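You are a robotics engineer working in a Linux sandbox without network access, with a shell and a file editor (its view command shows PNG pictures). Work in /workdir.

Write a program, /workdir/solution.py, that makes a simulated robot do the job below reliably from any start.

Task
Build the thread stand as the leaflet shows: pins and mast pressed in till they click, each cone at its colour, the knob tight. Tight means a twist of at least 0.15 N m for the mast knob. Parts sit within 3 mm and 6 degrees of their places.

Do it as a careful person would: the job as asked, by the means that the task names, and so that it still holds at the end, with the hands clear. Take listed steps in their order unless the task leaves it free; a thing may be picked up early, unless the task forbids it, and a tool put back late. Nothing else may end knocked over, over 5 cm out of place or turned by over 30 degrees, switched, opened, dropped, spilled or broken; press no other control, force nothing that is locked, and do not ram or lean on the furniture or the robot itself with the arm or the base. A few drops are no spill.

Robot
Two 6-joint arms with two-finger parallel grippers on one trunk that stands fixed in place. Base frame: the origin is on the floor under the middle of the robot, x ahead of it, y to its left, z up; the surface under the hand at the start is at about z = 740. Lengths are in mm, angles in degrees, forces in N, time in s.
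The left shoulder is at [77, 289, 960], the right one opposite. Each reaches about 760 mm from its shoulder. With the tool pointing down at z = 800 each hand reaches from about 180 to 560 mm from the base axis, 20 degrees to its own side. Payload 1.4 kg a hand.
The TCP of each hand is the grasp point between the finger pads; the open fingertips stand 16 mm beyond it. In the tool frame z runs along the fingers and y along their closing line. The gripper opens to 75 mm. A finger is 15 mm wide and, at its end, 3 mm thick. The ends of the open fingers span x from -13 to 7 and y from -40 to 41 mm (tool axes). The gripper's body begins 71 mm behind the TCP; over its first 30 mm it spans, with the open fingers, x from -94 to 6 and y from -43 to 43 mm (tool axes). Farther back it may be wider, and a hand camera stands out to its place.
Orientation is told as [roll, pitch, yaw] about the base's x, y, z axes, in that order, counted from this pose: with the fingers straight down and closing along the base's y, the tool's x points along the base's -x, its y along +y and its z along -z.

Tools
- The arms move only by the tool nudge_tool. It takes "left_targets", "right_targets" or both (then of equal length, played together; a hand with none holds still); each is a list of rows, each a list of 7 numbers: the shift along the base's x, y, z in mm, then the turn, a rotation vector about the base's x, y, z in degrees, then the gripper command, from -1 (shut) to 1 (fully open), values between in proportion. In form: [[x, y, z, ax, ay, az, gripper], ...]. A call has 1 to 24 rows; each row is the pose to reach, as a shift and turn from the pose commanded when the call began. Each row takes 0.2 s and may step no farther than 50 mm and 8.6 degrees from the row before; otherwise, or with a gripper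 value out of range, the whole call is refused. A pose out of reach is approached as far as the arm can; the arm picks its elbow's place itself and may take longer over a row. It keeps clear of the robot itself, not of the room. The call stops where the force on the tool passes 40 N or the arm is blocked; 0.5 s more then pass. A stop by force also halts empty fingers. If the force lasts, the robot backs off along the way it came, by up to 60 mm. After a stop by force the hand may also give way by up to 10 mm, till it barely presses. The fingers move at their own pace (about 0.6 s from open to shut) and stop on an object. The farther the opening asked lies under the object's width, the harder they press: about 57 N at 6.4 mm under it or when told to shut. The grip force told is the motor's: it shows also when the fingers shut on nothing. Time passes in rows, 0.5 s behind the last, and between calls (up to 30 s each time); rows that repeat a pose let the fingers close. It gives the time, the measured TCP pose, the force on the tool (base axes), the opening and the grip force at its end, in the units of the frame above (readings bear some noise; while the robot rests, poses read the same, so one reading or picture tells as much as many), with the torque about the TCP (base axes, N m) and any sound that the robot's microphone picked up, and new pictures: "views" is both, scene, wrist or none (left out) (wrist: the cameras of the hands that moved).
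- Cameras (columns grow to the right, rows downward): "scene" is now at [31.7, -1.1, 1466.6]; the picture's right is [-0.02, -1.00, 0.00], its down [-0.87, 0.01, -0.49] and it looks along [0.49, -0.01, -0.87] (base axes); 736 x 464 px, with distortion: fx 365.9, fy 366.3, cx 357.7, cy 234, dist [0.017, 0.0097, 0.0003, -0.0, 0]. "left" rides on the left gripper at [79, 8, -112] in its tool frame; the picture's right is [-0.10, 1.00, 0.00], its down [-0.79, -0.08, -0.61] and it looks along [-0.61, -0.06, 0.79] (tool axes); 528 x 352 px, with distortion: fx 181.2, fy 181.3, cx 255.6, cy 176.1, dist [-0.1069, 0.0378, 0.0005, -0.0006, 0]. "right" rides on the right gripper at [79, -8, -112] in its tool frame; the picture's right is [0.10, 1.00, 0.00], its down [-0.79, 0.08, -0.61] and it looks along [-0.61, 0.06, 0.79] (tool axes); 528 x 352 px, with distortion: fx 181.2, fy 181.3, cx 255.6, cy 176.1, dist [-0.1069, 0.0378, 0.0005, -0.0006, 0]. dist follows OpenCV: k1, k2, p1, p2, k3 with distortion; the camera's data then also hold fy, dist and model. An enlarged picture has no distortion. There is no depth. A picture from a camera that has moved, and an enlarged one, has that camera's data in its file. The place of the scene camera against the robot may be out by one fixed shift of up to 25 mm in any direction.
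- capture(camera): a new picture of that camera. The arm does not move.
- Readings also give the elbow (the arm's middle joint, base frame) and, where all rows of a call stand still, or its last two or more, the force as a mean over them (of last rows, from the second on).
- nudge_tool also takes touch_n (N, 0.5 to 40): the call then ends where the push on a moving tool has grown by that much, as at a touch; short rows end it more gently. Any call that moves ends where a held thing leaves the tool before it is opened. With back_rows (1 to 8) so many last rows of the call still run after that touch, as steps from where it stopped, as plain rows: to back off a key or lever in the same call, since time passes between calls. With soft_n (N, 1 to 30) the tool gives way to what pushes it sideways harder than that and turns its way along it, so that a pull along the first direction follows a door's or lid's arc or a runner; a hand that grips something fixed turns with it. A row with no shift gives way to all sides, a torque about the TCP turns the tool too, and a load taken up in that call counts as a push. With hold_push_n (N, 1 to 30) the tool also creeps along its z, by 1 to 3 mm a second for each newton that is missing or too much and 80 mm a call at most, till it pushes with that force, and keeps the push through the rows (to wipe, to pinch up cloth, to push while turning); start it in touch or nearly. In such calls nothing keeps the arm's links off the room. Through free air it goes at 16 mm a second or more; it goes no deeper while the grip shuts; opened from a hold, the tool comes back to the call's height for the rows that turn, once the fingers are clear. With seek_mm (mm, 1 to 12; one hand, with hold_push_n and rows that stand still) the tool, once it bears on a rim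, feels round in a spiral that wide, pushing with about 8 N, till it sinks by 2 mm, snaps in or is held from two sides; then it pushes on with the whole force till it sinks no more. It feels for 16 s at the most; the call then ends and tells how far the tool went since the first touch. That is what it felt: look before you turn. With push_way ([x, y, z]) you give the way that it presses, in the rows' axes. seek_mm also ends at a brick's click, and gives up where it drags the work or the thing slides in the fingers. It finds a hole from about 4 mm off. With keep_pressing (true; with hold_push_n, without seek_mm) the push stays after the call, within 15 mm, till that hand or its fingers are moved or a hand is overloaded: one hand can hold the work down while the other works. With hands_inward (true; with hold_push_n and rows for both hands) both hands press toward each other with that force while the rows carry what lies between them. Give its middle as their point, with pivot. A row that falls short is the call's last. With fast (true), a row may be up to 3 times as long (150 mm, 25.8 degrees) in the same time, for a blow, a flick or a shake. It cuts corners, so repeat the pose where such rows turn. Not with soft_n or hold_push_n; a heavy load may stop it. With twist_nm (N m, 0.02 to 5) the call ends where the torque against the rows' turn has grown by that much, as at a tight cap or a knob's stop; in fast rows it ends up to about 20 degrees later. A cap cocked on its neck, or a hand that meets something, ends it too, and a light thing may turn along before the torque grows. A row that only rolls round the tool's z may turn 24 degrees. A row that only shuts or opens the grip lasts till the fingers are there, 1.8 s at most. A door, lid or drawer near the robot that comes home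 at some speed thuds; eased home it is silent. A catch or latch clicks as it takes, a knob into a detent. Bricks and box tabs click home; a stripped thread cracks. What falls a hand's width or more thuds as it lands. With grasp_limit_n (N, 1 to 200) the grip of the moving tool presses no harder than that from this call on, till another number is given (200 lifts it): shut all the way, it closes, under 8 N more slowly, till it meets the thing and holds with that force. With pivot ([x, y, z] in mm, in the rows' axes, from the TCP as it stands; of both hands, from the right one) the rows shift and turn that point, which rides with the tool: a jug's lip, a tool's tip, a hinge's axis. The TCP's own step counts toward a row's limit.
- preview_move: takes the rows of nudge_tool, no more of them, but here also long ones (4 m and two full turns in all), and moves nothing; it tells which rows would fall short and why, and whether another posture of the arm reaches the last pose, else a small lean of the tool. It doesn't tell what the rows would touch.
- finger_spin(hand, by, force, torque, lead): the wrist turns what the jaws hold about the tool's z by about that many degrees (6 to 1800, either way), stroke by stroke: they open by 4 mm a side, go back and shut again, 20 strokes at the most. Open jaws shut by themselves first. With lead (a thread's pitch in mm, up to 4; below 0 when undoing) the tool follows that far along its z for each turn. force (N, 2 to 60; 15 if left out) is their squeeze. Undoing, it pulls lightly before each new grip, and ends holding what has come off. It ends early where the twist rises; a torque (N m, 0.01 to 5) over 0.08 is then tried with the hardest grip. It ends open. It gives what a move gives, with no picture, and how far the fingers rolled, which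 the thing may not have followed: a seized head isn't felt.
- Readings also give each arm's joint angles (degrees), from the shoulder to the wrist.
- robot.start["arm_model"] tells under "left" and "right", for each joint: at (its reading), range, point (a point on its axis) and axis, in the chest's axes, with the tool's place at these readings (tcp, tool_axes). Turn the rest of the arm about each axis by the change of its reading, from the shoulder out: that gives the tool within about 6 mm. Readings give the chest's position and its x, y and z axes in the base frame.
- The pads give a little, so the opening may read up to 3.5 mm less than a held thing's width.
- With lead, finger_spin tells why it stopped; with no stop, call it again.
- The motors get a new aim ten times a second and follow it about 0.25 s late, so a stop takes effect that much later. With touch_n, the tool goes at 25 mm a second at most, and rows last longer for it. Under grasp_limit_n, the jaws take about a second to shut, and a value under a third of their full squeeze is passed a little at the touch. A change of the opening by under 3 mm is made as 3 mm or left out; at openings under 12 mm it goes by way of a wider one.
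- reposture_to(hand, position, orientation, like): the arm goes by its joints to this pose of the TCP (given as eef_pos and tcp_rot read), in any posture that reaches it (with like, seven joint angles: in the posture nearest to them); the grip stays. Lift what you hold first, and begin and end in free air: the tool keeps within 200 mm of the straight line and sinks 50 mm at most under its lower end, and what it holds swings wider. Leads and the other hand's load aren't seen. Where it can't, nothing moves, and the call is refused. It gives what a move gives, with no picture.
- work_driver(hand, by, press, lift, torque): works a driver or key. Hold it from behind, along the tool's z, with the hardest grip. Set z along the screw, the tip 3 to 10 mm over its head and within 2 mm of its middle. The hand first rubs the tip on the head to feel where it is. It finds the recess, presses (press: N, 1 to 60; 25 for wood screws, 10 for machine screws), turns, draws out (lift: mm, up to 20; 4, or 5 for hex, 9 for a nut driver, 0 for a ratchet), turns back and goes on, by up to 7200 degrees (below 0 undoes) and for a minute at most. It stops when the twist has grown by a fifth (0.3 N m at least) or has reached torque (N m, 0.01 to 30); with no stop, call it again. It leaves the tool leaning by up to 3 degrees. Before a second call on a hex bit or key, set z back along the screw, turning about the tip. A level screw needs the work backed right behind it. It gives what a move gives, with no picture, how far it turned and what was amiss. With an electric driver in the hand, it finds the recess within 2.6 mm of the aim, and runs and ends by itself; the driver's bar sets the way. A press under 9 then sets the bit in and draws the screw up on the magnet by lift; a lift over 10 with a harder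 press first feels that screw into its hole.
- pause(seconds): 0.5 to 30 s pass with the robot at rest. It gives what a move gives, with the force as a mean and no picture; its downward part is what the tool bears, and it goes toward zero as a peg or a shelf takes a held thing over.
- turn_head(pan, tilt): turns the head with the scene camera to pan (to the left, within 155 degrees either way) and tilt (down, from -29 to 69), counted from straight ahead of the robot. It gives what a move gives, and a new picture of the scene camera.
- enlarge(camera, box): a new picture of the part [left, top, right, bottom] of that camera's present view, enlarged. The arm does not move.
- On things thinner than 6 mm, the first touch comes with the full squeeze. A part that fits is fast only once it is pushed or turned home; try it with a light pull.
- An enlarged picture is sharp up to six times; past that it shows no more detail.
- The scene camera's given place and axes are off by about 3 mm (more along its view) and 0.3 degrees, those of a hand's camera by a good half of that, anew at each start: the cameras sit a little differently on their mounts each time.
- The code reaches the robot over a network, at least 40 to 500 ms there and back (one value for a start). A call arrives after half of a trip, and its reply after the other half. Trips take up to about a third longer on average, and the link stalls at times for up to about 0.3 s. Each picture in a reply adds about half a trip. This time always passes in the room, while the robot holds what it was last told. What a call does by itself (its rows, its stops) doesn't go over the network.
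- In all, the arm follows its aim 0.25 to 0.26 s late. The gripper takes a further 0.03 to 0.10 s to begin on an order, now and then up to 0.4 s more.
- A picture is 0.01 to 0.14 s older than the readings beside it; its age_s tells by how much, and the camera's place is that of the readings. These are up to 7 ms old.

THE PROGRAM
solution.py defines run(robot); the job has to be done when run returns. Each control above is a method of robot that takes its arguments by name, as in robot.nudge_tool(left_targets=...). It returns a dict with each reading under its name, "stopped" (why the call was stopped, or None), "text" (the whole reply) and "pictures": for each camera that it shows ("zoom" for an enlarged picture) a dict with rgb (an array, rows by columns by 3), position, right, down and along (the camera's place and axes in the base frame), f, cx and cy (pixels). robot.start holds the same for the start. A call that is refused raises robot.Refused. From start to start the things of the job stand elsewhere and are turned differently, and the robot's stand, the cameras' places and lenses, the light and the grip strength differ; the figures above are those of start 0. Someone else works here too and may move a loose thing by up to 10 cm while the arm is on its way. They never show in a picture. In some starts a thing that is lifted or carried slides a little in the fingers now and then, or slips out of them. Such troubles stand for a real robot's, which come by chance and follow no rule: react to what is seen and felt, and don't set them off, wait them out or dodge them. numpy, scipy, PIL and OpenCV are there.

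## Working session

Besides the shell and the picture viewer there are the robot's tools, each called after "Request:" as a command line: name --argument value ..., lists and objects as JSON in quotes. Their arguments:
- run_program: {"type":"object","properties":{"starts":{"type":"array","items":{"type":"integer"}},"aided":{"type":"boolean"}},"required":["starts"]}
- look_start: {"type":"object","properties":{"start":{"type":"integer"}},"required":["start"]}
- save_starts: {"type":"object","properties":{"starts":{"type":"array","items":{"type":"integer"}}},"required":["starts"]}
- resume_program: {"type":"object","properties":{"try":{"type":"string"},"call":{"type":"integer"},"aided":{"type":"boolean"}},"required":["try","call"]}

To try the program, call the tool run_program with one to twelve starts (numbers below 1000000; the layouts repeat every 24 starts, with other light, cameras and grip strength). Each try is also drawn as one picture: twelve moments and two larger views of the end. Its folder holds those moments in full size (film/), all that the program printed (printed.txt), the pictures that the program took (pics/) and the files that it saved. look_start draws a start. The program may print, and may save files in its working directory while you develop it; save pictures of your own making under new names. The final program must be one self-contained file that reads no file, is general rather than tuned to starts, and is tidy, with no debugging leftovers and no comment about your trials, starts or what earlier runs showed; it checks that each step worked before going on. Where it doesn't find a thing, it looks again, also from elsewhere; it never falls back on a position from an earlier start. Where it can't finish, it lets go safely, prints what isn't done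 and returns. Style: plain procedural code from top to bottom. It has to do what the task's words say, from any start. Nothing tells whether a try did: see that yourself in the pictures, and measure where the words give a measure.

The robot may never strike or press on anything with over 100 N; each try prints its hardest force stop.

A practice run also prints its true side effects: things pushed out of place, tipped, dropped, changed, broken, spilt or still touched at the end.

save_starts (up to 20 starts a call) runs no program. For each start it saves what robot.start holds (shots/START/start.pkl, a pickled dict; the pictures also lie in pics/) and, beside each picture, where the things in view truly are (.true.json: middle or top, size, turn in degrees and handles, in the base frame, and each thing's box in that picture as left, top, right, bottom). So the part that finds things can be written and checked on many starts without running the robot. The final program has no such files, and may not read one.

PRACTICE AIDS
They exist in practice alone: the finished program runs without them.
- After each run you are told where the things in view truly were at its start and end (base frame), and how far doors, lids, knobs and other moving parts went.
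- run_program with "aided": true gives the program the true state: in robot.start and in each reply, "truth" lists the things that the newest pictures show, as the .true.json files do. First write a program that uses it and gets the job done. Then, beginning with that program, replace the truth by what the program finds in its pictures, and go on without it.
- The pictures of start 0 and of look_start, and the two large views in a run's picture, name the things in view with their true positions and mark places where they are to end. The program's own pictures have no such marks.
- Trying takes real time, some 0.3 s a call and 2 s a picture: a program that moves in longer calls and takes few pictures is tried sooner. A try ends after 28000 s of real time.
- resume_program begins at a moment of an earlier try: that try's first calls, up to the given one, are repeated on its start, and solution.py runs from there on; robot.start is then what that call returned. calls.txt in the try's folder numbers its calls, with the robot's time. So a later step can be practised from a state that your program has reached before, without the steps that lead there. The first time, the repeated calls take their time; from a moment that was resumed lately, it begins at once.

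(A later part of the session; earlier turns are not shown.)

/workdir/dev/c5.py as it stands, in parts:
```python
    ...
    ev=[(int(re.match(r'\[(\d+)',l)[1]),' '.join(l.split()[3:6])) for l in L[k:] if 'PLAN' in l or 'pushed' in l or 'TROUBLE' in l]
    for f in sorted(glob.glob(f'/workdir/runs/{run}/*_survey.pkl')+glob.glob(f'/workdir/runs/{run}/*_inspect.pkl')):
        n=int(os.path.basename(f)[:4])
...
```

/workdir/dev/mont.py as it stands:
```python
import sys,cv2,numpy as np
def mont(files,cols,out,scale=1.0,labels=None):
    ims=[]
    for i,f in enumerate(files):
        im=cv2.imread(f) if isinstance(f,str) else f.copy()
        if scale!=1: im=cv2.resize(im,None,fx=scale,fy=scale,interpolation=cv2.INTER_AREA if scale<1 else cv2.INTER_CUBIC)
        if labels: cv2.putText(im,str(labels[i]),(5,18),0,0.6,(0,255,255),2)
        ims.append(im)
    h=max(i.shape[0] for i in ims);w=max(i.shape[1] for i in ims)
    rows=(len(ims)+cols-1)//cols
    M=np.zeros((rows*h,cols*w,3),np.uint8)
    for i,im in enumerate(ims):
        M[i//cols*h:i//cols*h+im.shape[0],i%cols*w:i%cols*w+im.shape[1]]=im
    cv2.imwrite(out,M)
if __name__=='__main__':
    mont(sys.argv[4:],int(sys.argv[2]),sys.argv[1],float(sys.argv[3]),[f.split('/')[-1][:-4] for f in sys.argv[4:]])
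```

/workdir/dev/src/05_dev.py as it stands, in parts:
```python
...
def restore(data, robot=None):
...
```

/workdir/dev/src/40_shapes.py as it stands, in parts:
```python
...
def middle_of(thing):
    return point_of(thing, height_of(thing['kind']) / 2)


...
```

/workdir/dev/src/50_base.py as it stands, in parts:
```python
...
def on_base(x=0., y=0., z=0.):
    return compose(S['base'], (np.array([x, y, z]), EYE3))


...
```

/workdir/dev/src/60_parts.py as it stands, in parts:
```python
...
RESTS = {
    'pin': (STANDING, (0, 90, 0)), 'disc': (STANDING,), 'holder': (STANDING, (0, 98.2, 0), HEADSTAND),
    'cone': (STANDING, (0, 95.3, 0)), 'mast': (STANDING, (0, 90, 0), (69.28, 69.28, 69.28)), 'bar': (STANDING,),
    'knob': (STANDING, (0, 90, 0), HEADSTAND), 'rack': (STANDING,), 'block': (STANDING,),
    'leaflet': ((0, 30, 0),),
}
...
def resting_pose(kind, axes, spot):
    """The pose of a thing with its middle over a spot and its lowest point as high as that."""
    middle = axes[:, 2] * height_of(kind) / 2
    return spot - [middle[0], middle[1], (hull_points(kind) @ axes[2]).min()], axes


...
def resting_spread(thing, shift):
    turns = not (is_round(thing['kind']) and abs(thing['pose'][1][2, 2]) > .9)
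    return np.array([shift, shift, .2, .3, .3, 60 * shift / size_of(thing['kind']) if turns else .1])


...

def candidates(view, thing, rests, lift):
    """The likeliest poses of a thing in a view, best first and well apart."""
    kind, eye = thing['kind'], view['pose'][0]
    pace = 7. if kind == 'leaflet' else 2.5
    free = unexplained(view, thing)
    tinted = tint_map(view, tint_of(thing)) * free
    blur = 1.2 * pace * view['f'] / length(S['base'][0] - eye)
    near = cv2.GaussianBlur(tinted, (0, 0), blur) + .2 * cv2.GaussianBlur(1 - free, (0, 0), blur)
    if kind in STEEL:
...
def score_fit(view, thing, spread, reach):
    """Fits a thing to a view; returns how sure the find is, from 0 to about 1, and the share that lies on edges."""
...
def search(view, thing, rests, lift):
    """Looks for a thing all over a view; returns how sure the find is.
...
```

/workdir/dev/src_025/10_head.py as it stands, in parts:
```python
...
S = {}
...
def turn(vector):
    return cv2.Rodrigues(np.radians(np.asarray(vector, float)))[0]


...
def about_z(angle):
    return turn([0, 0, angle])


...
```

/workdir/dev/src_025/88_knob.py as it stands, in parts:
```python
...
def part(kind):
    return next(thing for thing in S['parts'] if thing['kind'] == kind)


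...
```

Request:
run_program --starts '[57,66,50,54,36,49,53,59,70]'

```text
start 57: the program ran to its end; ended at 1079 s after 631 calls; force stops 0; side effects: none; picture: runs/026_start57/film.png
truly, at the start (base frame, mm): felt disc middle [380.0, 185.0, 761.0], turned -90.0 degrees; cone holder middle [253.0, -381.0, 766.0], turned -79.0 degrees; yellow overlock cone middle [491.0, 215.0, 793.0], turned -172.0 degrees; felt disc middle [380.0, 100.0, 761.0], turned -90.0 degrees; cone holder middle [216.0, -315.0, 751.0], turned -87.0 degrees; green overlock cone middle [624.0, 153.0, 782.0], turned 51.0 degrees; felt disc middle [295.0, 185.0, 761.0], turned -90.0 degrees; cone holder middle [316.0, -307.0, 766.0], turned 47.0 degrees; red overlock cone middle [465.0, 100.0, 793.0], turned -90.0 degrees; felt disc middle [295.0, 100.0, 761.0], turned -90.0 degrees; cone holder middle [280.0, -134.0, 766.0], turned -75.0 degrees; blue overlock cone middle [538.0, 121.0, 793.0], turned 37.0 degrees; thread guide bar middle [320.0, -130.0, 763.0], turned -90.0 degrees; spool pin middle [545.0, -353.0, 792.0], turned -90.0 degrees; spool pin middle [545.0, -398.0, 792.0], turned -90.0 degrees; spool pin middle [545.0, -443.0, 792.0], turned -90.0 degrees
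truly, at the end (base frame, mm): felt disc middle [491.0, -18.0, 771.0], turned -130.0 degrees; cone holder middle [489.0, -88.0, 789.0], turned -123.0 degrees; yellow overlock cone middle [489.0, -19.0, 816.0], turned 160.0 degrees; felt disc middle [489.0, -262.0, 771.0], turned -71.0 degrees; cone holder middle [490.0, -262.0, 789.0], turned 141.0 degrees; green overlock cone middle [488.0, -88.0, 816.0], turned -13.0 degrees; felt disc middle [490.0, -87.0, 771.0], turned -121.0 degrees; cone holder middle [490.0, -19.0, 789.0], turned 17.0 degrees; red overlock cone middle [488.0, -192.0, 816.0], turned -76.0 degrees; felt disc middle [490.0, -192.0, 771.0], turned -146.0 degrees; cone holder middle [489.0, -192.0, 789.0], turned 78.0 degrees; blue overlock cone middle [488.0, -263.0, 816.0], turned 6.0 degrees; thread guide bar middle [320.0, -130.0, 763.0], turned -90.0 degrees; spool pin middle [490.0, -19.0, 799.0], turned -45.0 degrees; guide mast middle [393.0, -315.0, 756.0], turned 83.0 degrees; mast knob middle [432.0, -419.0, 761.0], turned 160.0 degrees
Stopped: a mast is out of reach. Not done: mast, guide bar, knob, last check.

start 66: the program ran to its end; ended at 1502 s after 892 calls; force stops 0; side effects: none; picture: runs/026_start66/film.png
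truly, at the start (base frame, mm): felt disc middle [380.0, 285.0, 761.0], turned -90.0 degrees; cone holder middle [438.0, -412.0, 766.0], turned -70.0 degrees; yellow overlock cone middle [499.0, 295.0, 793.0], turned 176.0 degrees; felt disc middle [380.0, 200.0, 761.0], turned -90.0 degrees; cone holder middle [387.0, -107.0, 766.0], turned -146.0 degrees; green overlock cone middle [624.0, 274.0, 782.0], turned 156.0 degrees; felt disc middle [295.0, 285.0, 761.0], turned -90.0 degrees; cone holder middle [453.0, -258.0, 766.0], turned 41.0 degrees; red overlock cone middle [491.0, 214.0, 793.0], turned -132.0 degrees; felt disc middle [295.0, 200.0, 761.0], turned -90.0 degrees; cone holder middle [221.0, -239.0, 751.0], turned -68.0 degrees; blue overlock cone middle [571.0, 85.0, 793.0], turned -82.0 degrees; thread guide bar middle [320.0, -30.0, 763.0], turned -90.0 degrees; spool pin middle [545.0, -253.0, 792.0], turned -90.0 degrees; spool pin middle [545.0, -298.0, 792.0], turned -90.0 degrees; spool pin middle [545.0, -343.0, 792.0], turned -90.0 degrees
truly, at the end (base frame, mm): felt disc middle [491.0, 13.0, 771.0], turned -151.0 degrees; cone holder middle [490.0, -92.0, 789.0], turned -41.0 degrees; yellow overlock cone middle [490.0, 82.0, 816.0], turned 147.0 degrees; felt disc middle [491.0, -92.0, 771.0], turned -105.0 degrees; cone holder middle [490.0, 82.0, 789.0], turned -117.0 degrees; green overlock cone middle [490.0, 12.0, 816.0], turned 141.0 degrees; felt disc middle [491.0, 81.0, 771.0], turned -15.0 degrees; cone holder middle [490.0, 12.0, 789.0], turned 86.0 degrees; red overlock cone middle [490.0, -90.0, 816.0], turned -176.0 degrees; felt disc middle [491.0, -162.0, 771.0], turned -121.0 degrees; cone holder middle [491.0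, -161.0, 789.0], turned 98.0 degrees; blue overlock cone middle [489.0, -161.0, 816.0], turned -126.0 degrees; thread guide bar middle [490.0, -40.0, 921.0], turned -90.0 degrees; spool pin middle [490.0, -162.0, 798.0], turned -74.0 degrees; guide mast middle [490.0, -40.0, 846.0], turned -91.0 degrees; mast knob middle [490.0, -40.0, 935.0], turned 169.0 degrees
The thread stand is built.

start 50: the program ran to its end; ended at 2002 s after 1100 calls; force stops 0; side effects: none; picture: runs/026_start50/film.png
truly, at the start (base frame, mm): felt disc middle [430.0, 335.0, 761.0], turned -90.0 degrees; cone holder middle [303.0, -101.0, 766.0], turned 72.0 degrees; yellow overlock cone middle [547.0, 345.0, 793.0], turned 107.0 degrees; felt disc middle [430.0, 250.0, 761.0], turned -90.0 degrees; cone holder middle [281.0, -167.0, 755.0], turned -118.0 degrees; green overlock cone middle [687.0, 298.0, 782.0], turned -157.0 degrees; felt disc middle [345.0, 335.0, 761.0], turned -90.0 degrees; cone holder middle [429.0, -350.0, 766.0], turned 169.0 degrees; red overlock cone middle [515.0, 250.0, 793.0], turned -90.0 degrees; felt disc middle [345.0, 250.0, 761.0], turned -90.0 degrees; cone holder middle [305.0, -233.0, 766.0], turned 69.0 degrees; blue overlock cone middle [577.0, 269.0, 793.0], turned 86.0 degrees; thread guide bar middle [370.0, 20.0, 763.0], turned -90.0 degrees; spool pin middle [595.0, -203.0, 792.0], turned -90.0 degrees; spool pin middle [595.0, -248.0, 792.0], turned -90.0 degrees; spool pin middle [595.0, -293.0, 792.0], turned -90.0 degrees
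truly, at the end (base frame, mm): felt disc middle [541.0, 132.0, 771.0], turned -117.0 degrees; cone holder middle [540.0, 132.0, 789.0], turned 131.0 degrees; yellow overlock cone middle [541.0, 134.0, 816.0], turned 77.0 degrees; felt disc middle [540.0, 63.0, 771.0], turned -12.0 degrees; cone holder middle [541.0, -112.0, 789.0], turned 159.0 degrees; green overlock cone middle [540.0, 64.0, 816.0], turned -141.0 degrees; felt disc middle [541.0, -42.0, 771.0], turned -180.0 degrees; cone holder middle [541.0, 63.0, 789.0], turned -177.0 degrees; red overlock cone middle [542.0, -41.0, 816.0], turned -120.0 degrees; felt disc middle [541.0, -112.0, 771.0], turned -135.0 degrees; cone holder middle [540.0, -42.0, 789.0], turned 145.0 degrees; blue overlock cone middle [541.0, -110.0, 816.0], turned 26.0 degrees; thread guide bar middle [541.0, 10.0, 921.0], turned -87.0 degrees; spool pin middle [541.0, -112.0, 799.0], turned -75.0 degrees; guide mast middle [541.0, 10.0, 846.0], turned -89.0 degrees; mast knob middle [541.0, 10.0, 935.0], turned 64.0 degrees
The thread stand is built.

start 54: the program ran to its end; ended at 1387 s after 901 calls; force stops 0; side effects: none; picture: runs/026_start54/film.png
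truly, at the start (base frame, mm): felt disc middle [380.0, 185.0, 761.0], turned -90.0 degrees; cone holder middle [404.0, -169.0, 766.0], turned 131.0 degrees; yellow overlock cone middle [465.0, 185.0, 793.0], turned -90.0 degrees; felt disc middle [380.0, 100.0, 761.0], turned -90.0 degrees; cone holder middle [299.0, -299.0, 766.0], turned 35.0 degrees; green overlock cone middle [570.0, 208.0, 793.0], turned -90.0 degrees; felt disc middle [295.0, 185.0, 761.0], turned -90.0 degrees; cone holder middle [403.0, -410.0, 766.0], turned -136.0 degrees; red overlock cone middle [465.0, 100.0, 793.0], turned -90.0 degrees; felt disc middle [295.0, 100.0, 761.0], turned -90.0 degrees; cone holder middle [220.0, -149.0, 751.0], turned -99.0 degrees; blue overlock cone middle [550.0, 100.0, 793.0], turned -90.0 degrees; thread guide bar middle [320.0, -130.0, 763.0], turned -90.0 degrees; spool pin middle [545.0, -353.0, 792.0], turned -90.0 degrees; spool pin middle [545.0, -398.0, 792.0], turned -90.0 degrees; spool pin middle [545.0, -443.0, 792.0], turned -90.0 degrees
truly, at the end (base frame, mm): felt disc middle [490.0, -18.0, 771.0], turned -118.0 degrees; cone holder middle [490.0, -88.0, 789.0], turned 146.0 degrees; yellow overlock cone middle [489.0, -18.0, 816.0], turned -120.0 degrees; felt disc middle [489.0, -261.0, 771.0], turned -73.0 degrees; cone holder middle [490.0, -192.0, 789.0], turned -10.0 degrees; green overlock cone middle [490.0, -87.0, 816.0], turned -117.0 degrees; felt disc middle [490.0, -87.0, 771.0], turned -119.0 degrees; cone holder middle [489.0, -18.0, 789.0], turned -85.0 degrees; red overlock cone middle [489.0, -192.0, 816.0], turned -75.0 degrees; felt disc middle [490.0, -191.0, 771.0], turned -104.0 degrees; cone holder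 middle [489.0, -262.0, 789.0], turned -172.0 degrees; blue overlock cone middle [488.0, -262.0, 816.0], turned -120.0 degrees; thread guide bar middle [490.0, -140.0, 921.0], turned 90.0 degrees; spool pin middle [490.0, -18.0, 798.0], turned -46.0 degrees; guide mast middle [490.0, -140.0, 846.0], turned -89.0 degrees; mast knob middle [490.0, -140.0, 935.0], turned -80.0 degrees
The thread stand is built.

start 36: the program ran to its end; ended at 1233 s after 813 calls; force stops 0; side effects: none; picture: runs/026_start36/film.png
truly, at the start (base frame, mm): felt disc middle [380.0, 235.0, 761.0], turned -90.0 degrees; cone holder middle [376.0, -420.0, 766.0], turned 84.0 degrees; yellow overlock cone middle [467.0, 268.0, 793.0], turned 42.0 degrees; felt disc middle [380.0, 150.0, 761.0], turned -90.0 degrees; cone holder middle [588.0, -478.0, 755.0], turned 25.0 degrees; green overlock cone middle [550.0, 269.0, 793.0], turned 69.0 degrees; felt disc middle [295.0, 235.0, 761.0], turned -90.0 degrees; cone holder middle [262.0, -199.0, 766.0], turned 71.0 degrees; red overlock cone middle [499.0, 113.0, 793.0], turned -168.0 degrees; felt disc middle [295.0, 150.0, 761.0], turned -90.0 degrees; cone holder middle [255.0, -94.0, 766.0], turned -31.0 degrees; blue overlock cone middle [642.0, 217.0, 782.0], turned 20.0 degrees; thread guide bar middle [320.0, -80.0, 763.0], turned -90.0 degrees; spool pin middle [545.0, -303.0, 792.0], turned -90.0 degrees; spool pin middle [545.0, -348.0, 792.0], turned -90.0 degrees; spool pin middle [545.0, -393.0, 792.0], turned -90.0 degrees
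truly, at the end (base frame, mm): felt disc middle [490.0, -38.0, 771.0], turned -132.0 degrees; yellow overlock cone middle [490.0, 33.0, 816.0], turned -3.0 degrees; felt disc middle [490.0, -212.0, 771.0], turned -104.0 degrees; green overlock cone middle [489.0, -37.0, 816.0], turned 24.0 degrees; felt disc middle [491.0, 32.0, 771.0], turned -90.0 degrees; cone holder middle [490.0, -142.0, 789.0], turned 28.0 degrees; red overlock cone middle [489.0, -142.0, 816.0], turned 145.0 degrees; felt disc middle [490.0, -142.0, 771.0], turned -104.0 degrees; cone holder middle [490.0, -38.0, 789.0], turned -86.0 degrees; blue overlock cone middle [491.0, -212.0, 816.0], turned -25.0 degrees; thread guide bar middle [490.0, -90.0, 921.0], turned -90.0 degrees; spool pin middle [490.0, 32.0, 798.0], turned -45.0 degrees; guide mast middle [490.0, -90.0, 846.0], turned -90.0 degrees; mast knob middle [490.0, -90.0, 935.0], turned 40.0 degrees; yellow t-shirt middle [517.0, -696.0, 766.0], its own corners (two of the hem, then the upper outer ends) [[535.0, -704.0, 741.0], [501.0, -646.0, 741.0], [479.0, -609.0, 745.0], [583.0, -769.0, 741.0]], the middle of its top edge [516.0, -581.0, 741.0], 24% lying open
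The thread stand is built.

start 49: the program ran to its end; ended at 2209 s after 1232 calls; force stops 0; side effects: none; picture: runs/026_start49/film.png
truly, at the start (base frame, mm): felt disc middle [380.0, 235.0, 761.0], turned -90.0 degrees; cone holder middle [288.0, -245.0, 766.0], turned 75.0 degrees; yellow overlock cone middle [487.0, 266.0, 793.0], turned 87.0 degrees; felt disc middle [380.0, 150.0, 761.0], turned -90.0 degrees; cone holder middle [364.0, -226.0, 766.0], turned 79.0 degrees; green overlock cone middle [683.0, 235.0, 758.0], turned -101.0 degrees; felt disc middle [295.0, 235.0, 761.0], turned -90.0 degrees; cone holder middle [402.0, -452.0, 766.0], turned -120.0 degrees; red overlock cone middle [480.0, 186.0, 793.0], turned -76.0 degrees; felt disc middle [295.0, 150.0, 761.0], turned -90.0 degrees; cone holder middle [531.0, -511.0, 751.0], turned 33.0 degrees; blue overlock cone middle [550.0, 150.0, 793.0], turned -90.0 degrees; thread guide bar middle [320.0, -80.0, 763.0], turned -90.0 degrees; spool pin middle [545.0, -303.0, 792.0], turned -90.0 degrees; spool pin middle [545.0, -348.0, 792.0], turned -90.0 degrees; spool pin middle [545.0, -393.0, 792.0], turned -90.0 degrees
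truly, at the end (base frame, mm): felt disc middle [490.0, -38.0, 771.0], turned -135.0 degrees; cone holder middle [489.0, -142.0, 789.0], turned -165.0 degrees; yellow overlock cone middle [489.0, 33.0, 816.0], turned 58.0 degrees; felt disc middle [489.0, -212.0, 771.0], turned -104.0 degrees; cone holder middle [489.0, -38.0, 789.0], turned -27.0 degrees; green overlock cone middle [487.0, -38.0, 816.0], turned -37.0 degrees; felt disc middle [489.0, 32.0, 771.0], turned -75.0 degrees; red overlock cone middle [488.0, -143.0, 816.0], turned -120.0 degrees; felt disc middle [489.0, -142.0, 771.0], turned -101.0 degrees; blue overlock cone middle [491.0, -213.0, 816.0], turned -122.0 degrees; thread guide bar middle [489.0, -90.0, 921.0], turned 90.0 degrees; spool pin middle [489.0, 32.0, 798.0], turned -34.0 degrees; guide mast middle [489.0, -90.0, 846.0], turned -89.0 degrees; mast knob middle [489.0, -90.0, 935.0], turned 9.0 degrees; yellow t-shirt middle [517.0, -696.0, 766.0], its own corners (two of the hem, then the upper outer ends) [[535.0, -704.0, 741.0], [501.0, -646.0, 741.0], [479.0, -609.0, 745.0], [583.0, -769.0, 741.0]], the middle of its top edge [516.0, -581.0, 741.0], 24% lying open
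The thread stand is built.

start 53: the program ran to its end; ended at 1679 s after 969 calls; force stops 0; side effects: none; picture: runs/026_start53/film.png
truly, at the start (base frame, mm): felt disc middle [430.0, 335.0, 761.0], turned -90.0 degrees; cone holder middle [446.0, -124.0, 766.0], turned -104.0 degrees; yellow overlock cone middle [515.0, 335.0, 793.0], turned -90.0 degrees; felt disc middle [430.0, 250.0, 761.0], turned -90.0 degrees; cone holder middle [486.0, -318.0, 766.0], turned -41.0 degrees; green overlock cone middle [691.0, 303.0, 782.0], turned 107.0 degrees; felt disc middle [345.0, 335.0, 761.0], turned -90.0 degrees; cone holder middle [455.0, 50.0, 766.0], turned 136.0 degrees; red overlock cone middle [528.0, 225.0, 793.0], turned 76.0 degrees; felt disc middle [345.0, 250.0, 761.0], turned -90.0 degrees; cone holder middle [310.0, -332.0, 766.0], turned -157.0 degrees; blue overlock cone middle [612.0, 236.0, 793.0], turned 136.0 degrees; thread guide bar middle [370.0, 20.0, 763.0], turned -90.0 degrees; spool pin middle [595.0, -203.0, 792.0], turned -90.0 degrees; spool pin middle [595.0, -248.0, 792.0], turned -90.0 degrees; spool pin middle [595.0, -293.0, 792.0], turned -90.0 degrees
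truly, at the end (base frame, mm): felt disc middle [541.0, 62.0, 771.0], turned -166.0 degrees; cone holder middle [541.0, 62.0, 789.0], turned -57.0 degrees; yellow overlock cone middle [539.0, 133.0, 816.0], turned -136.0 degrees; felt disc middle [540.0, -42.0, 771.0], turned -119.0 degrees; green overlock cone middle [540.0, 64.0, 816.0], turned 78.0 degrees; felt disc middle [540.0, 132.0, 771.0], turned -151.0 degrees; cone holder middle [540.0, 132.0, 789.0], turned 139.0 degrees; red overlock cone middle [541.0, -41.0, 816.0], turned 27.0 degrees; felt disc middle [541.0, -111.0, 771.0], turned -150.0 degrees; cone holder middle [541.0, -112.0, 789.0], turned 159.0 degrees; blue overlock cone middle [540.0, -111.0, 816.0], turned 91.0 degrees; thread guide bar middle [540.0, 10.0, 921.0], turned -89.0 degrees; spool pin middle [540.0, -112.0, 798.0], turned -86.0 degrees; spool pin middle [540.0, -42.0, 798.0], turned -74.0 degrees; guide mast middle [540.0, 10.0, 846.0], turned -90.0 degrees; mast knob middle [540.0, 10.0, 935.0], turned 175.0 degrees
The thread stand is built.

start 59: the program ran to its end; ended at 1610 s after 1041 calls; force stops 0; side effects: none; picture: runs/026_start59/film.png
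truly, at the start (base frame, mm): felt disc middle [380.0, 235.0, 761.0], turned -90.0 degrees; cone holder middle [275.0, -123.0, 766.0], turned 78.0 degrees; yellow overlock cone middle [458.0, 277.0, 793.0], turned -141.0 degrees; felt disc middle [380.0, 150.0, 761.0], turned -90.0 degrees; cone holder middle [256.0, -456.0, 766.0], turned -61.0 degrees; green overlock cone middle [555.0, 278.0, 793.0], turned 144.0 degrees; felt disc middle [295.0, 235.0, 761.0], turned -90.0 degrees; cone holder middle [323.0, -362.0, 766.0], turned 160.0 degrees; red overlock cone middle [470.0, 178.0, 793.0], turned 149.0 degrees; felt disc middle [295.0, 150.0, 761.0], turned -90.0 degrees; cone holder middle [407.0, -462.0, 766.0], turned 17.0 degrees; blue overlock cone middle [554.0, 114.0, 793.0], turned 98.0 degrees; thread guide bar middle [320.0, -80.0, 763.0], turned -90.0 degrees; spool pin middle [545.0, -303.0, 792.0], turned -90.0 degrees; spool pin middle [545.0, -348.0, 792.0], turned -90.0 degrees; spool pin middle [545.0, -393.0, 792.0], turned -90.0 degrees
truly, at the end (base frame, mm): felt disc middle [491.0, -38.0, 771.0], turned -150.0 degrees; cone holder middle [490.0, -141.0, 789.0], turned -173.0 degrees; yellow overlock cone middle [490.0, 32.0, 816.0], turned 165.0 degrees; felt disc middle [490.0, -211.0, 771.0], turned -101.0 degrees; cone holder middle [491.0, -38.0, 789.0], turned 73.0 degrees; green overlock cone middle [491.0, -37.0, 816.0], turned 115.0 degrees; felt disc middle [491.0, 32.0, 771.0], turned -76.0 degrees; cone holder middle [490.0, -212.0, 789.0], turned 9.0 degrees; red overlock cone middle [490.0, -140.0, 816.0], turned 118.0 degrees; felt disc middle [490.0, -142.0, 771.0], turned -105.0 degrees; cone holder middle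 [490.0, 32.0, 789.0], turned 75.0 degrees; blue overlock cone middle [490.0, -211.0, 816.0], turned 82.0 degrees; thread guide bar middle [490.0, -90.0, 921.0], turned -90.0 degrees; spool pin middle [490.0, 32.0, 798.0], turned -45.0 degrees; guide mast middle [490.0, -90.0, 846.0], turned -90.0 degrees; mast knob middle [490.0, -90.0, 935.0], turned 131.0 degrees
Stopped: the yellow cone is no longer in its place. Not done: last check.

start 70: the program ran to its end; ended at 1476 s after 846 calls; force stops 0; side effects: none; picture: runs/026_start70/film.png
truly, at the start (base frame, mm): felt disc middle [380.0, 335.0, 761.0], turned -90.0 degrees; cone holder middle [389.0, -384.0, 751.0], turned -19.0 degrees; yellow overlock cone middle [522.0, 345.0, 793.0], turned 52.0 degrees; felt disc middle [380.0, 250.0, 761.0], turned -90.0 degrees; cone holder middle [419.0, -259.0, 766.0], turned 157.0 degrees; green overlock cone middle [630.0, 362.0, 782.0], turned -87.0 degrees; felt disc middle [295.0, 335.0, 761.0], turned -90.0 degrees; cone holder middle [395.0, -112.0, 766.0], turned -17.0 degrees; red overlock cone middle [478.0, 257.0, 793.0], turned 135.0 degrees; felt disc middle [295.0, 250.0, 761.0], turned -90.0 degrees; cone holder middle [265.0, -108.0, 766.0], turned 113.0 degrees; blue overlock cone middle [629.0, 264.0, 782.0], turned 9.0 degrees; thread guide bar middle [320.0, 20.0, 763.0], turned -90.0 degrees; spool pin middle [545.0, -203.0, 792.0], turned -90.0 degrees; spool pin middle [545.0, -248.0, 792.0], turned -90.0 degrees; spool pin middle [545.0, -293.0, 792.0], turned -90.0 degrees
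truly, at the end (base frame, mm): felt disc middle [491.0, -41.0, 771.0], turned -151.0 degrees; yellow overlock cone middle [489.0, 133.0, 816.0], turned 8.0 degrees; felt disc middle [491.0, 62.0, 771.0], turned -119.0 degrees; green overlock cone middle [489.0, 64.0, 816.0], turned -102.0 degrees; felt disc middle [491.0, 133.0, 771.0], turned 150.0 degrees; cone holder middle [490.0, 133.0, 789.0], turned 28.0 degrees; red overlock cone middle [491.0, -40.0, 816.0], turned 90.0 degrees; felt disc middle [490.0, -111.0, 771.0], turned -134.0 degrees; cone holder middle [490.0, -41.0, 789.0], turned 69.0 degrees; blue overlock cone middle [490.0, -111.0, 816.0], turned -66.0 degrees; thread guide bar middle [490.0, 11.0, 921.0], turned -90.0 degrees; spool pin middle [490.0, -112.0, 798.0], turned -92.0 degrees; guide mast middle [490.0, 10.0, 846.0], turned -90.0 degrees; mast knob middle [490.0, 10.0, 935.0], turned 21.0 degrees; yellow t-shirt middle [517.0, -596.0, 766.0], its own corners (two of the hem, then the upper outer ends) [[535.0, -604.0, 741.0], [501.0, -545.0, 741.0], [479.0, -509.0, 745.0], [583.0, -669.0, 741.0]], the middle of its top edge [517.0, -481.0, 741.0], 24% lying open
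The thread stand is built.
```

```bash
cd /workdir/dev; cat lg.sh; for s in 57 66 50 54 36 49 53 59 70; do echo "== $s"; grep -h "TROUBLE\|HUNT\|WOUND\|FELL\|STOPPED\|perch\|lost\|SAYS.*\(reach\|leant\|left the\|blocked\|limit\)\|locate FAILED\|putting back\|laying" ../runs/026_start$s/log.txt | cut -c1-170 | head -24; done; python3 k9.py '/workdir/runs/026_*/log.txt' | head -4
```

```text
#!/bin/bash
# lg.sh RUN : short story of a run
grep -E "PLAN|TROUBLE|DONE|STOPPED|lost|FAILED|SAYS.*(passed|left the|slip|thud|crack|blocked|heard: [^s])|knob height" /workdir/runs/$1/log.txt | sed -E 's/ margin [0-9-]+ J \[[^]]*\]//g; s/==== PLAN/P/; s/ grip \[[^]]*\]//; s/ cpu.*//; s/say //; s/  +/ /g; s/SAYS nudge_tool //' | cut -c1-${2:-170}
== 57
[246 374s] locate FAILED
[256 386s]   SAYS nudge_tool stopped in row 5 (right hand): the held thing left the tool; the commanded pose is now the measured one | 
[256 389s] say TROUBLE the right hand was stopped on its way: stopped in row 5 (right hand): the held thing left the tool; the commanded pose is now the measured one
[265 413s] locate FAILED
[367 564s]   SAYS nudge_tool None | right hand out of reach, approached as far as the arm can: row 9 (row 9: joint 4 at its end (1 is at the shoulder); short by 10.0 mm a
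[367 567s] say FELL SHORT [ 321.1  242.2 -173.    14.9   15.2  -43.6]
[477 744s] locate FAILED
[540 848s] locate FAILED
[613 955s]   SAYS nudge_tool stopped in row 11 (right hand): the held thing left the tool; the commanded pose is now the measured one | heard: thud
[613 958s] say TROUBLE the right hand was stopped on its way: stopped in row 11 (right hand): the held thing left the tool; the commanded pose is now the measured one
[619 964s] say HUNT mast
[625 1047s] say HUNT mast
[631 1078s] say STOPPED a mast is out of reach ['mast', 'guide bar', 'knob', 'last check']
== 66
[171 271s] locate FAILED
[480 771s]   SAYS nudge_tool stopped in row 3 (left hand): the held thing left the tool; the commanded pose is now the measured one | 
[480 773s] say TROUBLE the cone did not come up with the fingers
== 50
[212 370s] locate FAILED
[323 535s] say TROUBLE the disc lies badly in the fingers
[323 535s] say putting back [-110.1  324.8   -9.6]
[379 621s] say TROUBLE the disc lies badly in the fingers
[379 621s] say putting back [-109.6  239.4   -9.6]
[394 653s] locate FAILED
[646 1121s] locate FAILED
== 54
[138 202s] locate FAILED
[249 364s] locate FAILED
[453 668s] locate FAILED
== 36
[272 386s] locate FAILED
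[302 430s] say TROUBLE the holder is not where it was
[488 707s] locate FAILED
== 49
[369 624s] locate FAILED
[369 624s] say WOUND UP [ 0.   2.9 -4.8  8.3  0.3  0. ] [-20.5 -16.7 -11. ]
[379 636s] say TROUBLE the holder lies badly in the fingers
[379 636s] say putting back [-125.8 -136.3  -17.9]
[441 742s] say TROUBLE the holder is not where it was
[506 868s] locate FAILED
[538 922s]   SAYS nudge_tool stopped in row 11 (right hand): the held thing left the tool; the commanded pose is now the measured one | heard: thud
[538 925s] say TROUBLE the right hand was stopped on its way: stopped in row 11 (right hand): the held thing left the tool; the commanded pose is now the measured one
[604 1052s] locate FAILED
[713 1276s] locate FAILED
[824 1467s]   SAYS nudge_tool stopped in row 5 (right hand): the held thing left the tool; the commanded pose is now the measured one | 
[824 1469s] say TROUBLE the right hand was stopped on its way: stopped in row 5 (right hand): the held thing left the tool; the commanded pose is now the measured one
[1022 1760s] say WOUND UP [ 0.1 -0.5 -0.8 -3.5  0.   0.1] [15.4  5.5  9.4]
== 53
[42 82s] locate FAILED
[189 316s] locate FAILED
[490 834s] locate FAILED
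== 59
[328 493s] locate FAILED
[422 644s] locate FAILED
[567 873s] say perch -0.13 [ 20.9 119.3  32.8] [-0.7  0.   0.7]
[567 873s] say perch -0.36 [ -2.1 123.9  41.5] [-0.5  0.1  0.9]
[567 873s] say perch -0.33 [  2.9 125.3  35.6] [-0.6  0.1  0.8]
[567 873s] say HUNT yellow
[571 883s] say perch -0.05 [-12.3 133.7  28.5] [ 0.5 -0.4  0.8]
[571 883s] say perch -0.16 [-22.  128.6  34.3] [ 0.6 -0.2  0.8]
[571 883s] say perch -0.11 [-11.8 133.5  28.7] [ 0.4 -0.3  0.8]
[572 883s] say perch -0.13 [-10.  131.3  25.8] [ 0.5 -0.4  0.8]
[572 883s] say perch -0.41 [ -5.5 120.   47.5] [-0.4  0.4  0.8]
[572 883s] say perch -0.35 [  3.9 112.5  35.2] [-0.4  0.4  0.8]
[771 1116s] say TROUBLE the knob does not go into its place
[771 1116s] say putting back [ -69.9 -190.8  -17.8]
[1041 1608s] say perch -0.1 [ 22.6 119.5  30.5] [-0.7  0.   0.7]
[1041 1608s] say perch -0.38 [ 11.8 121.5  43.6] [-0.6  0.1  0.8]
[1041 1608s] say perch 0.06 [-15.6 120.5  20.8] [0.4 0.1 0.9]
[1041 1608s] say STOPPED the yellow cone is no longer in its place ['last check']
== 70
[168 280s] locate FAILED
[258 430s] locate FAILED
[375 621s] say HUNT holder
[416 689s] locate FAILED
104
right 17 foot miss [-0.2 -0. ] [0.3 0.2] z 2.1 0.8 done [-0.6 -0.2] [1.3 0.7] done-miss [-0.4 -0.2] [1.3 0.8] final-done [-0.1  0. ] [0.2 0.1]
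left 87 foot miss [-0.  0.] [0.5 0.3] z 2.6 0.9 done [0.2 0.7] [0.8 0.8] done-miss [0.3 0.7] [0.8 0.8] final-done [-0.1  0.2] [0.3 0.2]
radius [0.5 0.9 1.4 1.7 1.9 2.3]
```

```bash
cd /workdir/runs; grep -c "locate FAILED" 02[46]_*/log.txt | tr '\n' ' '; echo; awk '/PLAN mast/{p=1} p' 026_start57/log.txt | grep -v "say head\|   lead\|\] locate" | cut -c1-210 | head -34; ls 026_start57/06[12]*.jpg 026_start57/063*.jpg | tr '\n' ' '; cd ../dev; python3 mont.py /tmp/a.png 2 1.0 ../runs/026_start57/0619_survey.jpg $(ls ../runs/026_start57/062*_hunt.jpg | head -1)
```

```text
024_start24/log.txt:5 024_start26/log.txt:2 024_start30/log.txt:2 024_start33/log.txt:2 024_start35/log.txt:2 024_start40/log.txt:3 024_start42/log.txt:26 024_start46/log.txt:2 024_start47/log.txt:7 026_start36/log.txt:2 026_start49/log.txt:4 026_start50/log.txt:3 026_start53/log.txt:3 026_start54/log.txt:3 026_start57/log.txt:4 026_start59/log.txt:2 026_start66/log.txt:1 026_start70/log.txt:3 
[604 938s] ==== PLAN mast right 7.24 from [-190. -310.  -18.] up to [  0.   0. -12.] last grip [ -3.1   0.  110.9] tilt 23 margin 85 J [-36.  -1. 134.  27.  77. -32.] > tilt 23 margin 105 J [22. 32. 89. 36. 98.
[604 938s] travel right 970 0 2.0 11
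[607 945s] take mast [ 0.2  0.3  3.7 -0.1 -0.3 -0.1] 0.9 ev 0.89 w 28.4
[608 946s] settle right 1 [-0.3  0.7  0. ] -0.63 [ 0.3 -0.1 -0.1]
[609 951s] settle right 0 [-0.3 -0.9  0. ] 1.35 [ 0.2 -0.2 -0.7]
[610 952s] shut right at [ 300.6 -437.1  864. ] miss [ 0.5  1.1 -1.5 -0.4  0.3  0.7] F [-1.3, -0.1, 1.3] T [0.03, 0.05, -0.01] w 13.2 g 52.4
[612 955s] travel right 1070 40 1.08 23
[613 955s]   SAYS nudge_tool stopped in row 11 (right hand): the held thing left the tool; the commanded pose is now the measured one | heard: thud
[613 958s] say TROUBLE the right hand was stopped on its way: stopped in row 11 (right hand): the held thing left the tool; the commanded pose is now the measured one
[615 961s] travel right 885 0 5.0 10
[618 964s] say inspect mast -0.11 0.07 [-0.   0.2  0.2  0.3 -0.1  0.1] False
[618 964s] found mast 0.0
[618 964s] found mast 0.89 [122. 146. -22.] [-0. -1.  0.]
[619 964s] say inspect mast 0.63 0.42 [ 0.4 -0.7 -0.  -0.   0.   0.1] False
[619 964s] found mast 0.79 [119.  63. -22.] [-0. -1. -0.]
[619 964s] say HUNT mast
[619 964s] travel right 885 0 5.0 16
[622 1016s] found mast 0.76 [116.  79. -22.] [ 0. -1. -0.]
[623 1016s] found mast 0.8 [119. -17. -24.] [-0.  1. -0.]
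[623 1016s] travel right 885 0 5.0 16
[625 1047s] say HUNT mast
[625 1047s] travel right 885 0 5.0 17
[628 1053s] found mast 0.78 [118. -77. -24.] [0. 1. 0.]
[629 1053s] found mast 0.79 [ 117. -111.  -22.] [ 0.  1. -0.]
[629 1053s] travel right 885 0 5.0 17
[631 1078s] say STOPPED a mast is out of reach ['mast', 'guide bar', 'knob', 'last check']
026_start57/0618_inspect.jpg 026_start57/0619_inspect.jpg 026_start57/0619_survey.jpg 026_start57/0623_hunt.jpg 026_start57/0625_survey.jpg 026_start57/0629_hunt.jpg 026_start57/0631_survey.jpg 
```

View /tmp/a.png

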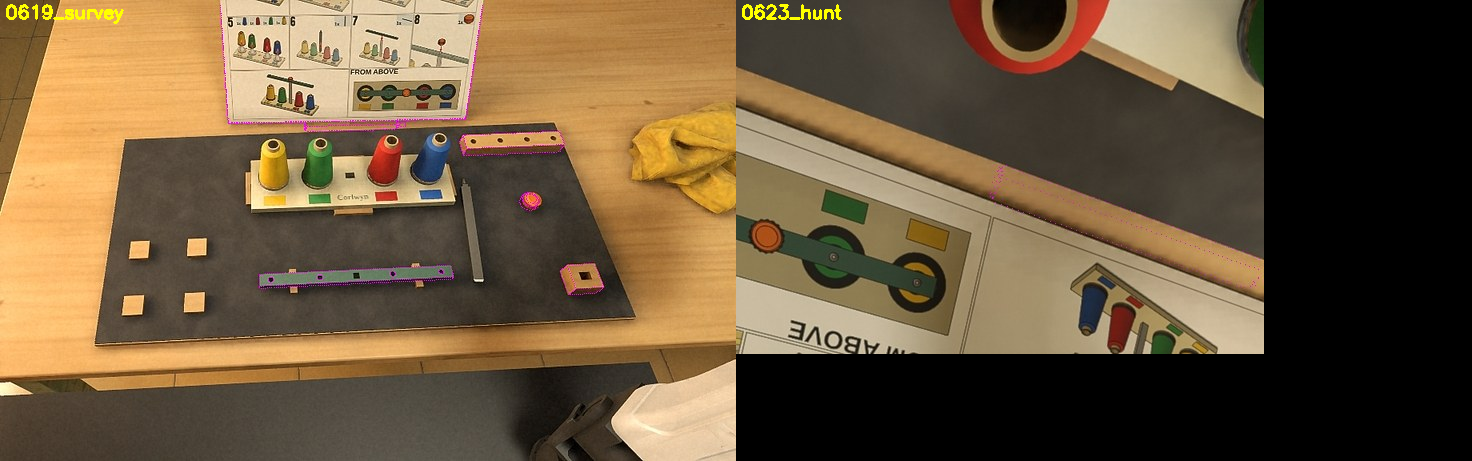

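```bash
cd /workdir/dev; cat > d1.py <<'E'
from off import *
import off
def nt(what,*a):
    if what=='candidate': print(round(a[1][0][0],2),round(a[2],2),(middle_of(dict(a[0],pose=a[1][0][1]))-S['base'][0]).round(),a[1][0][1][1][:,2])
off.note=nt
run='/workdir/runs/026_start57/'
fs=sorted(glob.glob(run+'*_survey.pkl')); k=fs.index(run+'0619_survey.pkl')
b,_=restore(fs[k-1]); v,_=restore(fs[k]); t=part('mast'); t['pose']=None
print(search(v,t,RESTS['mast'][1:],0))
t['pose']=resting_pose('mast',about_z(-7)@turn((0,90,0)),on_base(393-490,-315+140,-18)[0]); print(score_fit(v,t,resting_spread(t,3),5),middle_of(t)-S['base'][0])
ims=[]
pairs=[(b,v)]
for r,n in (('026_start49','0538'),('026_start49','0824'),('026_start57','0256')):
    fs=sorted(glob.glob(f'/workdir/runs/{r}/*_survey.pkl')); k=[i for i,f in enumerate(fs) if os.path.basename(f)[:4]>n][0]
    pairs.append((restore(fs[k-1])[0],restore(fs[k])[0]))
for b,v in pairs:
    A,B=[cv2.GaussianBlur(x['image'],(0,0),1) for x in (b,v)]
    d=np.linalg.norm(A-B,axis=2)/(.15+np.linalg.norm(A+B,axis=2)/2); print(np.percentile(d,[50,90,99]).round(3).tolist())
    ims.append(np.clip(d*1200,0,255).astype(np.uint8))
cv2.imwrite('/tmp/a.png',np.vstack([np.hstack(ims[:2]),np.hstack(ims[2:])]))
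E
python3 d1.py
```

```text
0.9 0.66 [119.  58. -22.] [-0. -1.  0.]
0.89 0.65 [-295.  189.  -24.] [0. 1. 0.]
0.85 0.56 [119.  14. -24.] [-0. -1. -0.]
0.74 0.4 [  88. -282.  -13.] [-0. -1.  0.]
0.78 0.45 [  88. -282.  -13.] [0. 1. 0.]
0.81 0.49 [121. 106. -24.] [-0. -1. -0.]
0.8983090950313367
(0.6139166434349552, 0.6645161290322581) [ -98.1 -174.8  -13. ]
[0.009, 0.027, 0.162]
[0.006, 0.015, 0.037]
[0.007, 0.021, 0.374]
[0.009, 0.022, 0.047]
```

View /tmp/a.png

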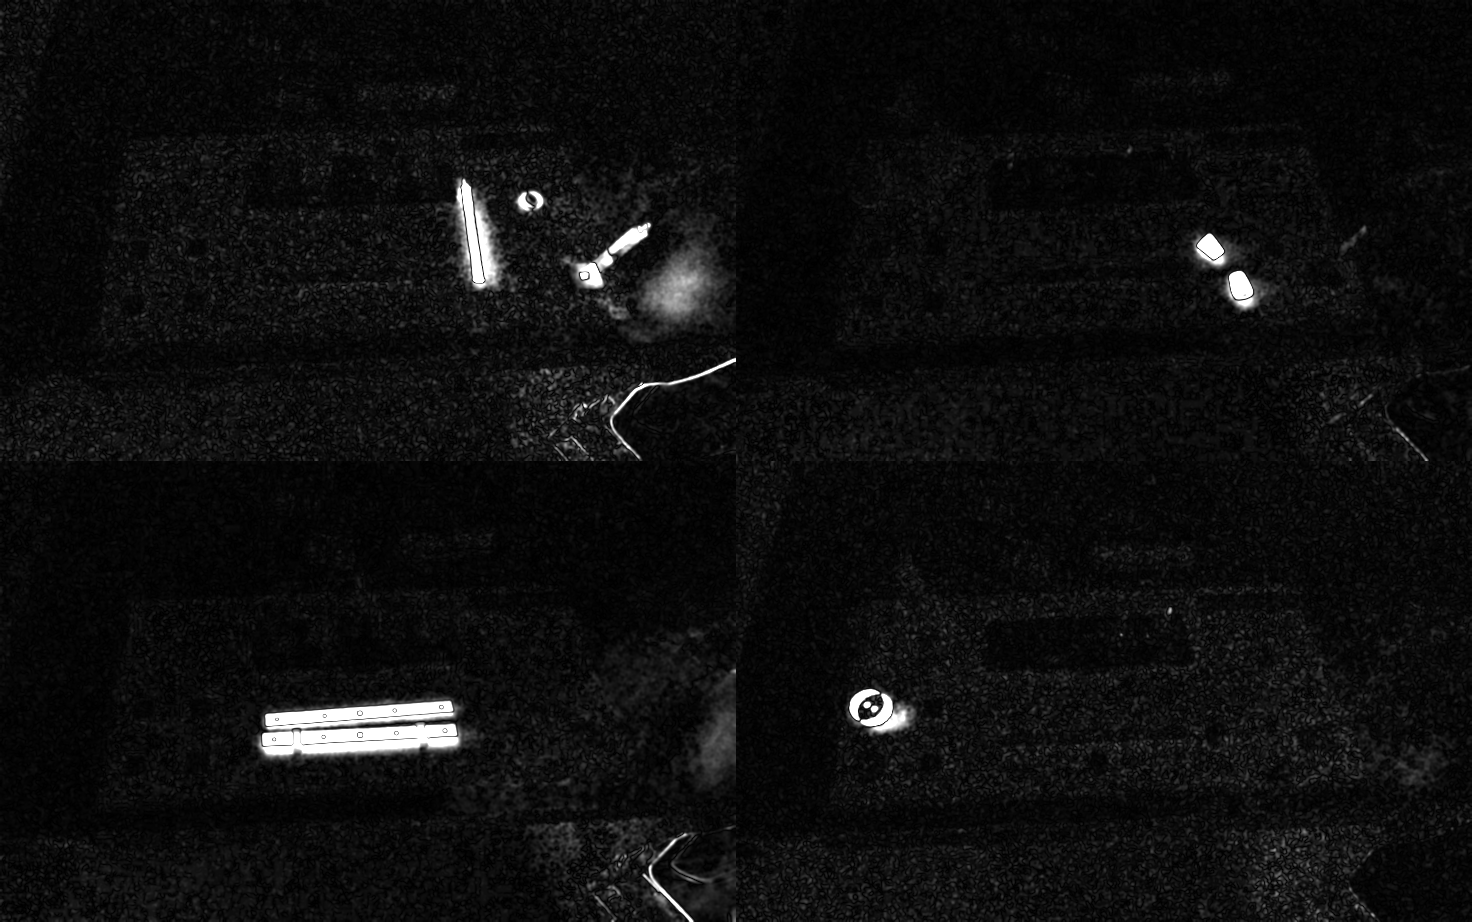

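```bash
cd /workdir/runs; grep -h "inspect yellow\|found yellow" 026_start59/log.txt | cut -c1-120; sed -n '/^\[3[01][0-9] /p;/^\[32[0-3] /p' 026_start50/log.txt | grep -v "say head\|   lead\|\] locate\|travel" | cut -c1-200 | tail -22; cd ../dev; python3 mont.py /tmp/a.png 3 0.8 ../runs/026_start59/0567_inspect.jpg ../runs/026_start59/1041_inspect.jpg $(ls ../runs/026_start50/03[0-2]*_held*.jpg | tail -4)
```

```text
[9 10s] found yellow 0.66 [-32. 367. -18.] [-0. -0.  1.]
[416 629s] say inspect yellow 0.79 0.88 [ 0.1  0.  -0.   0.1 -0.1 -0. ] False
[537 825s] say inspect yellow 0.7 0.91 [ 2.3 -2.2 -0.  -0.  -0.1 -0. ] False
[567 873s] say inspect yellow 0.68 0.87 [-0.2  0.4 -0.   0.  -0.   0. ] False
[567 873s] found yellow 0.65 [  3. 123.   0.] [-0. -0.  1.]
[571 883s] found yellow 0.54 [  3. 119.   0.] [-0.  0.  1.]
[572 883s] found yellow 0.67 [  1. 121.   4.] [-0.  0.  1.]
[577 895s] say inspect yellow 0.69 0.88 [-0.3  0.4 -0.   0.  -0.   0. ] False
[619 949s] say inspect yellow 0.69 0.88 [-0.2  0.4 -0.   0.  -0.   0. ] False
[1041 1608s] say inspect yellow 0.67 0.86 [-0.1  0.5 -0.   0.   0.   0. ] False
[1041 1608s] found yellow 0.67 [  3. 123.   0.] [-0. -0.  1.]
[301 509s] settle left 7 [-0.3  0.5  0. ] 1.05 [-0.2 -0.3  0.1]
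[302 511s] say dipped [-2.7  2.   2. ] [-4.4, 3.2, 2.1]
[305 513s] held disc [ 0.   0.1 -0.  -0.  -0.1  0. ] 0.86 ev 0.06 w 49.5
[305 513s] say dip [-5.2  4.4  0.4] read [-5.2  3.5  1.5] tilt 1.29 [1.3, -1.6, 4.3]
[310 518s] held disc [-0.   0.1  0.  -0.1 -0.1  0.1] 0.75 ev 0.1 w 49.5
[310 518s] say offer 0 1.3
[314 526s] settle left 2 [ 0.3 -0.5  0. ] 0.97 [-0.4 -0.4 -0.1]
[315 528s] say dipped [ 0.1 -0.9  1.3] [-2.2, 1.5, 5.5]
[318 530s] held disc [ -0.3   0.1  -1.   -0.1 -23.    0.1] 0.8 ev 0.0 w 49.6
[318 530s] say dip [-0.7  0.2  2.9] read [-0.2  0.8  5.2] tilt 22.55 [-2.3, 1.1, 5.8]
[323 535s] held disc [ -2.5  -0.2   2.1  -0.5 -25.6   0.2] 0.7 ev 0.01 w 49.6
[323 535s] say replan [ 2.3 -1.   2.9 11.8 23.   0. ] [inf]
[323 535s] say TROUBLE the disc lies badly in the fingers
[323 535s] say replan [ 2.6 -0.2  3.4 -1.2 27.   0.1] [0.7]
[323 535s] say putting back [-110.1  324.8   -9.6]
```

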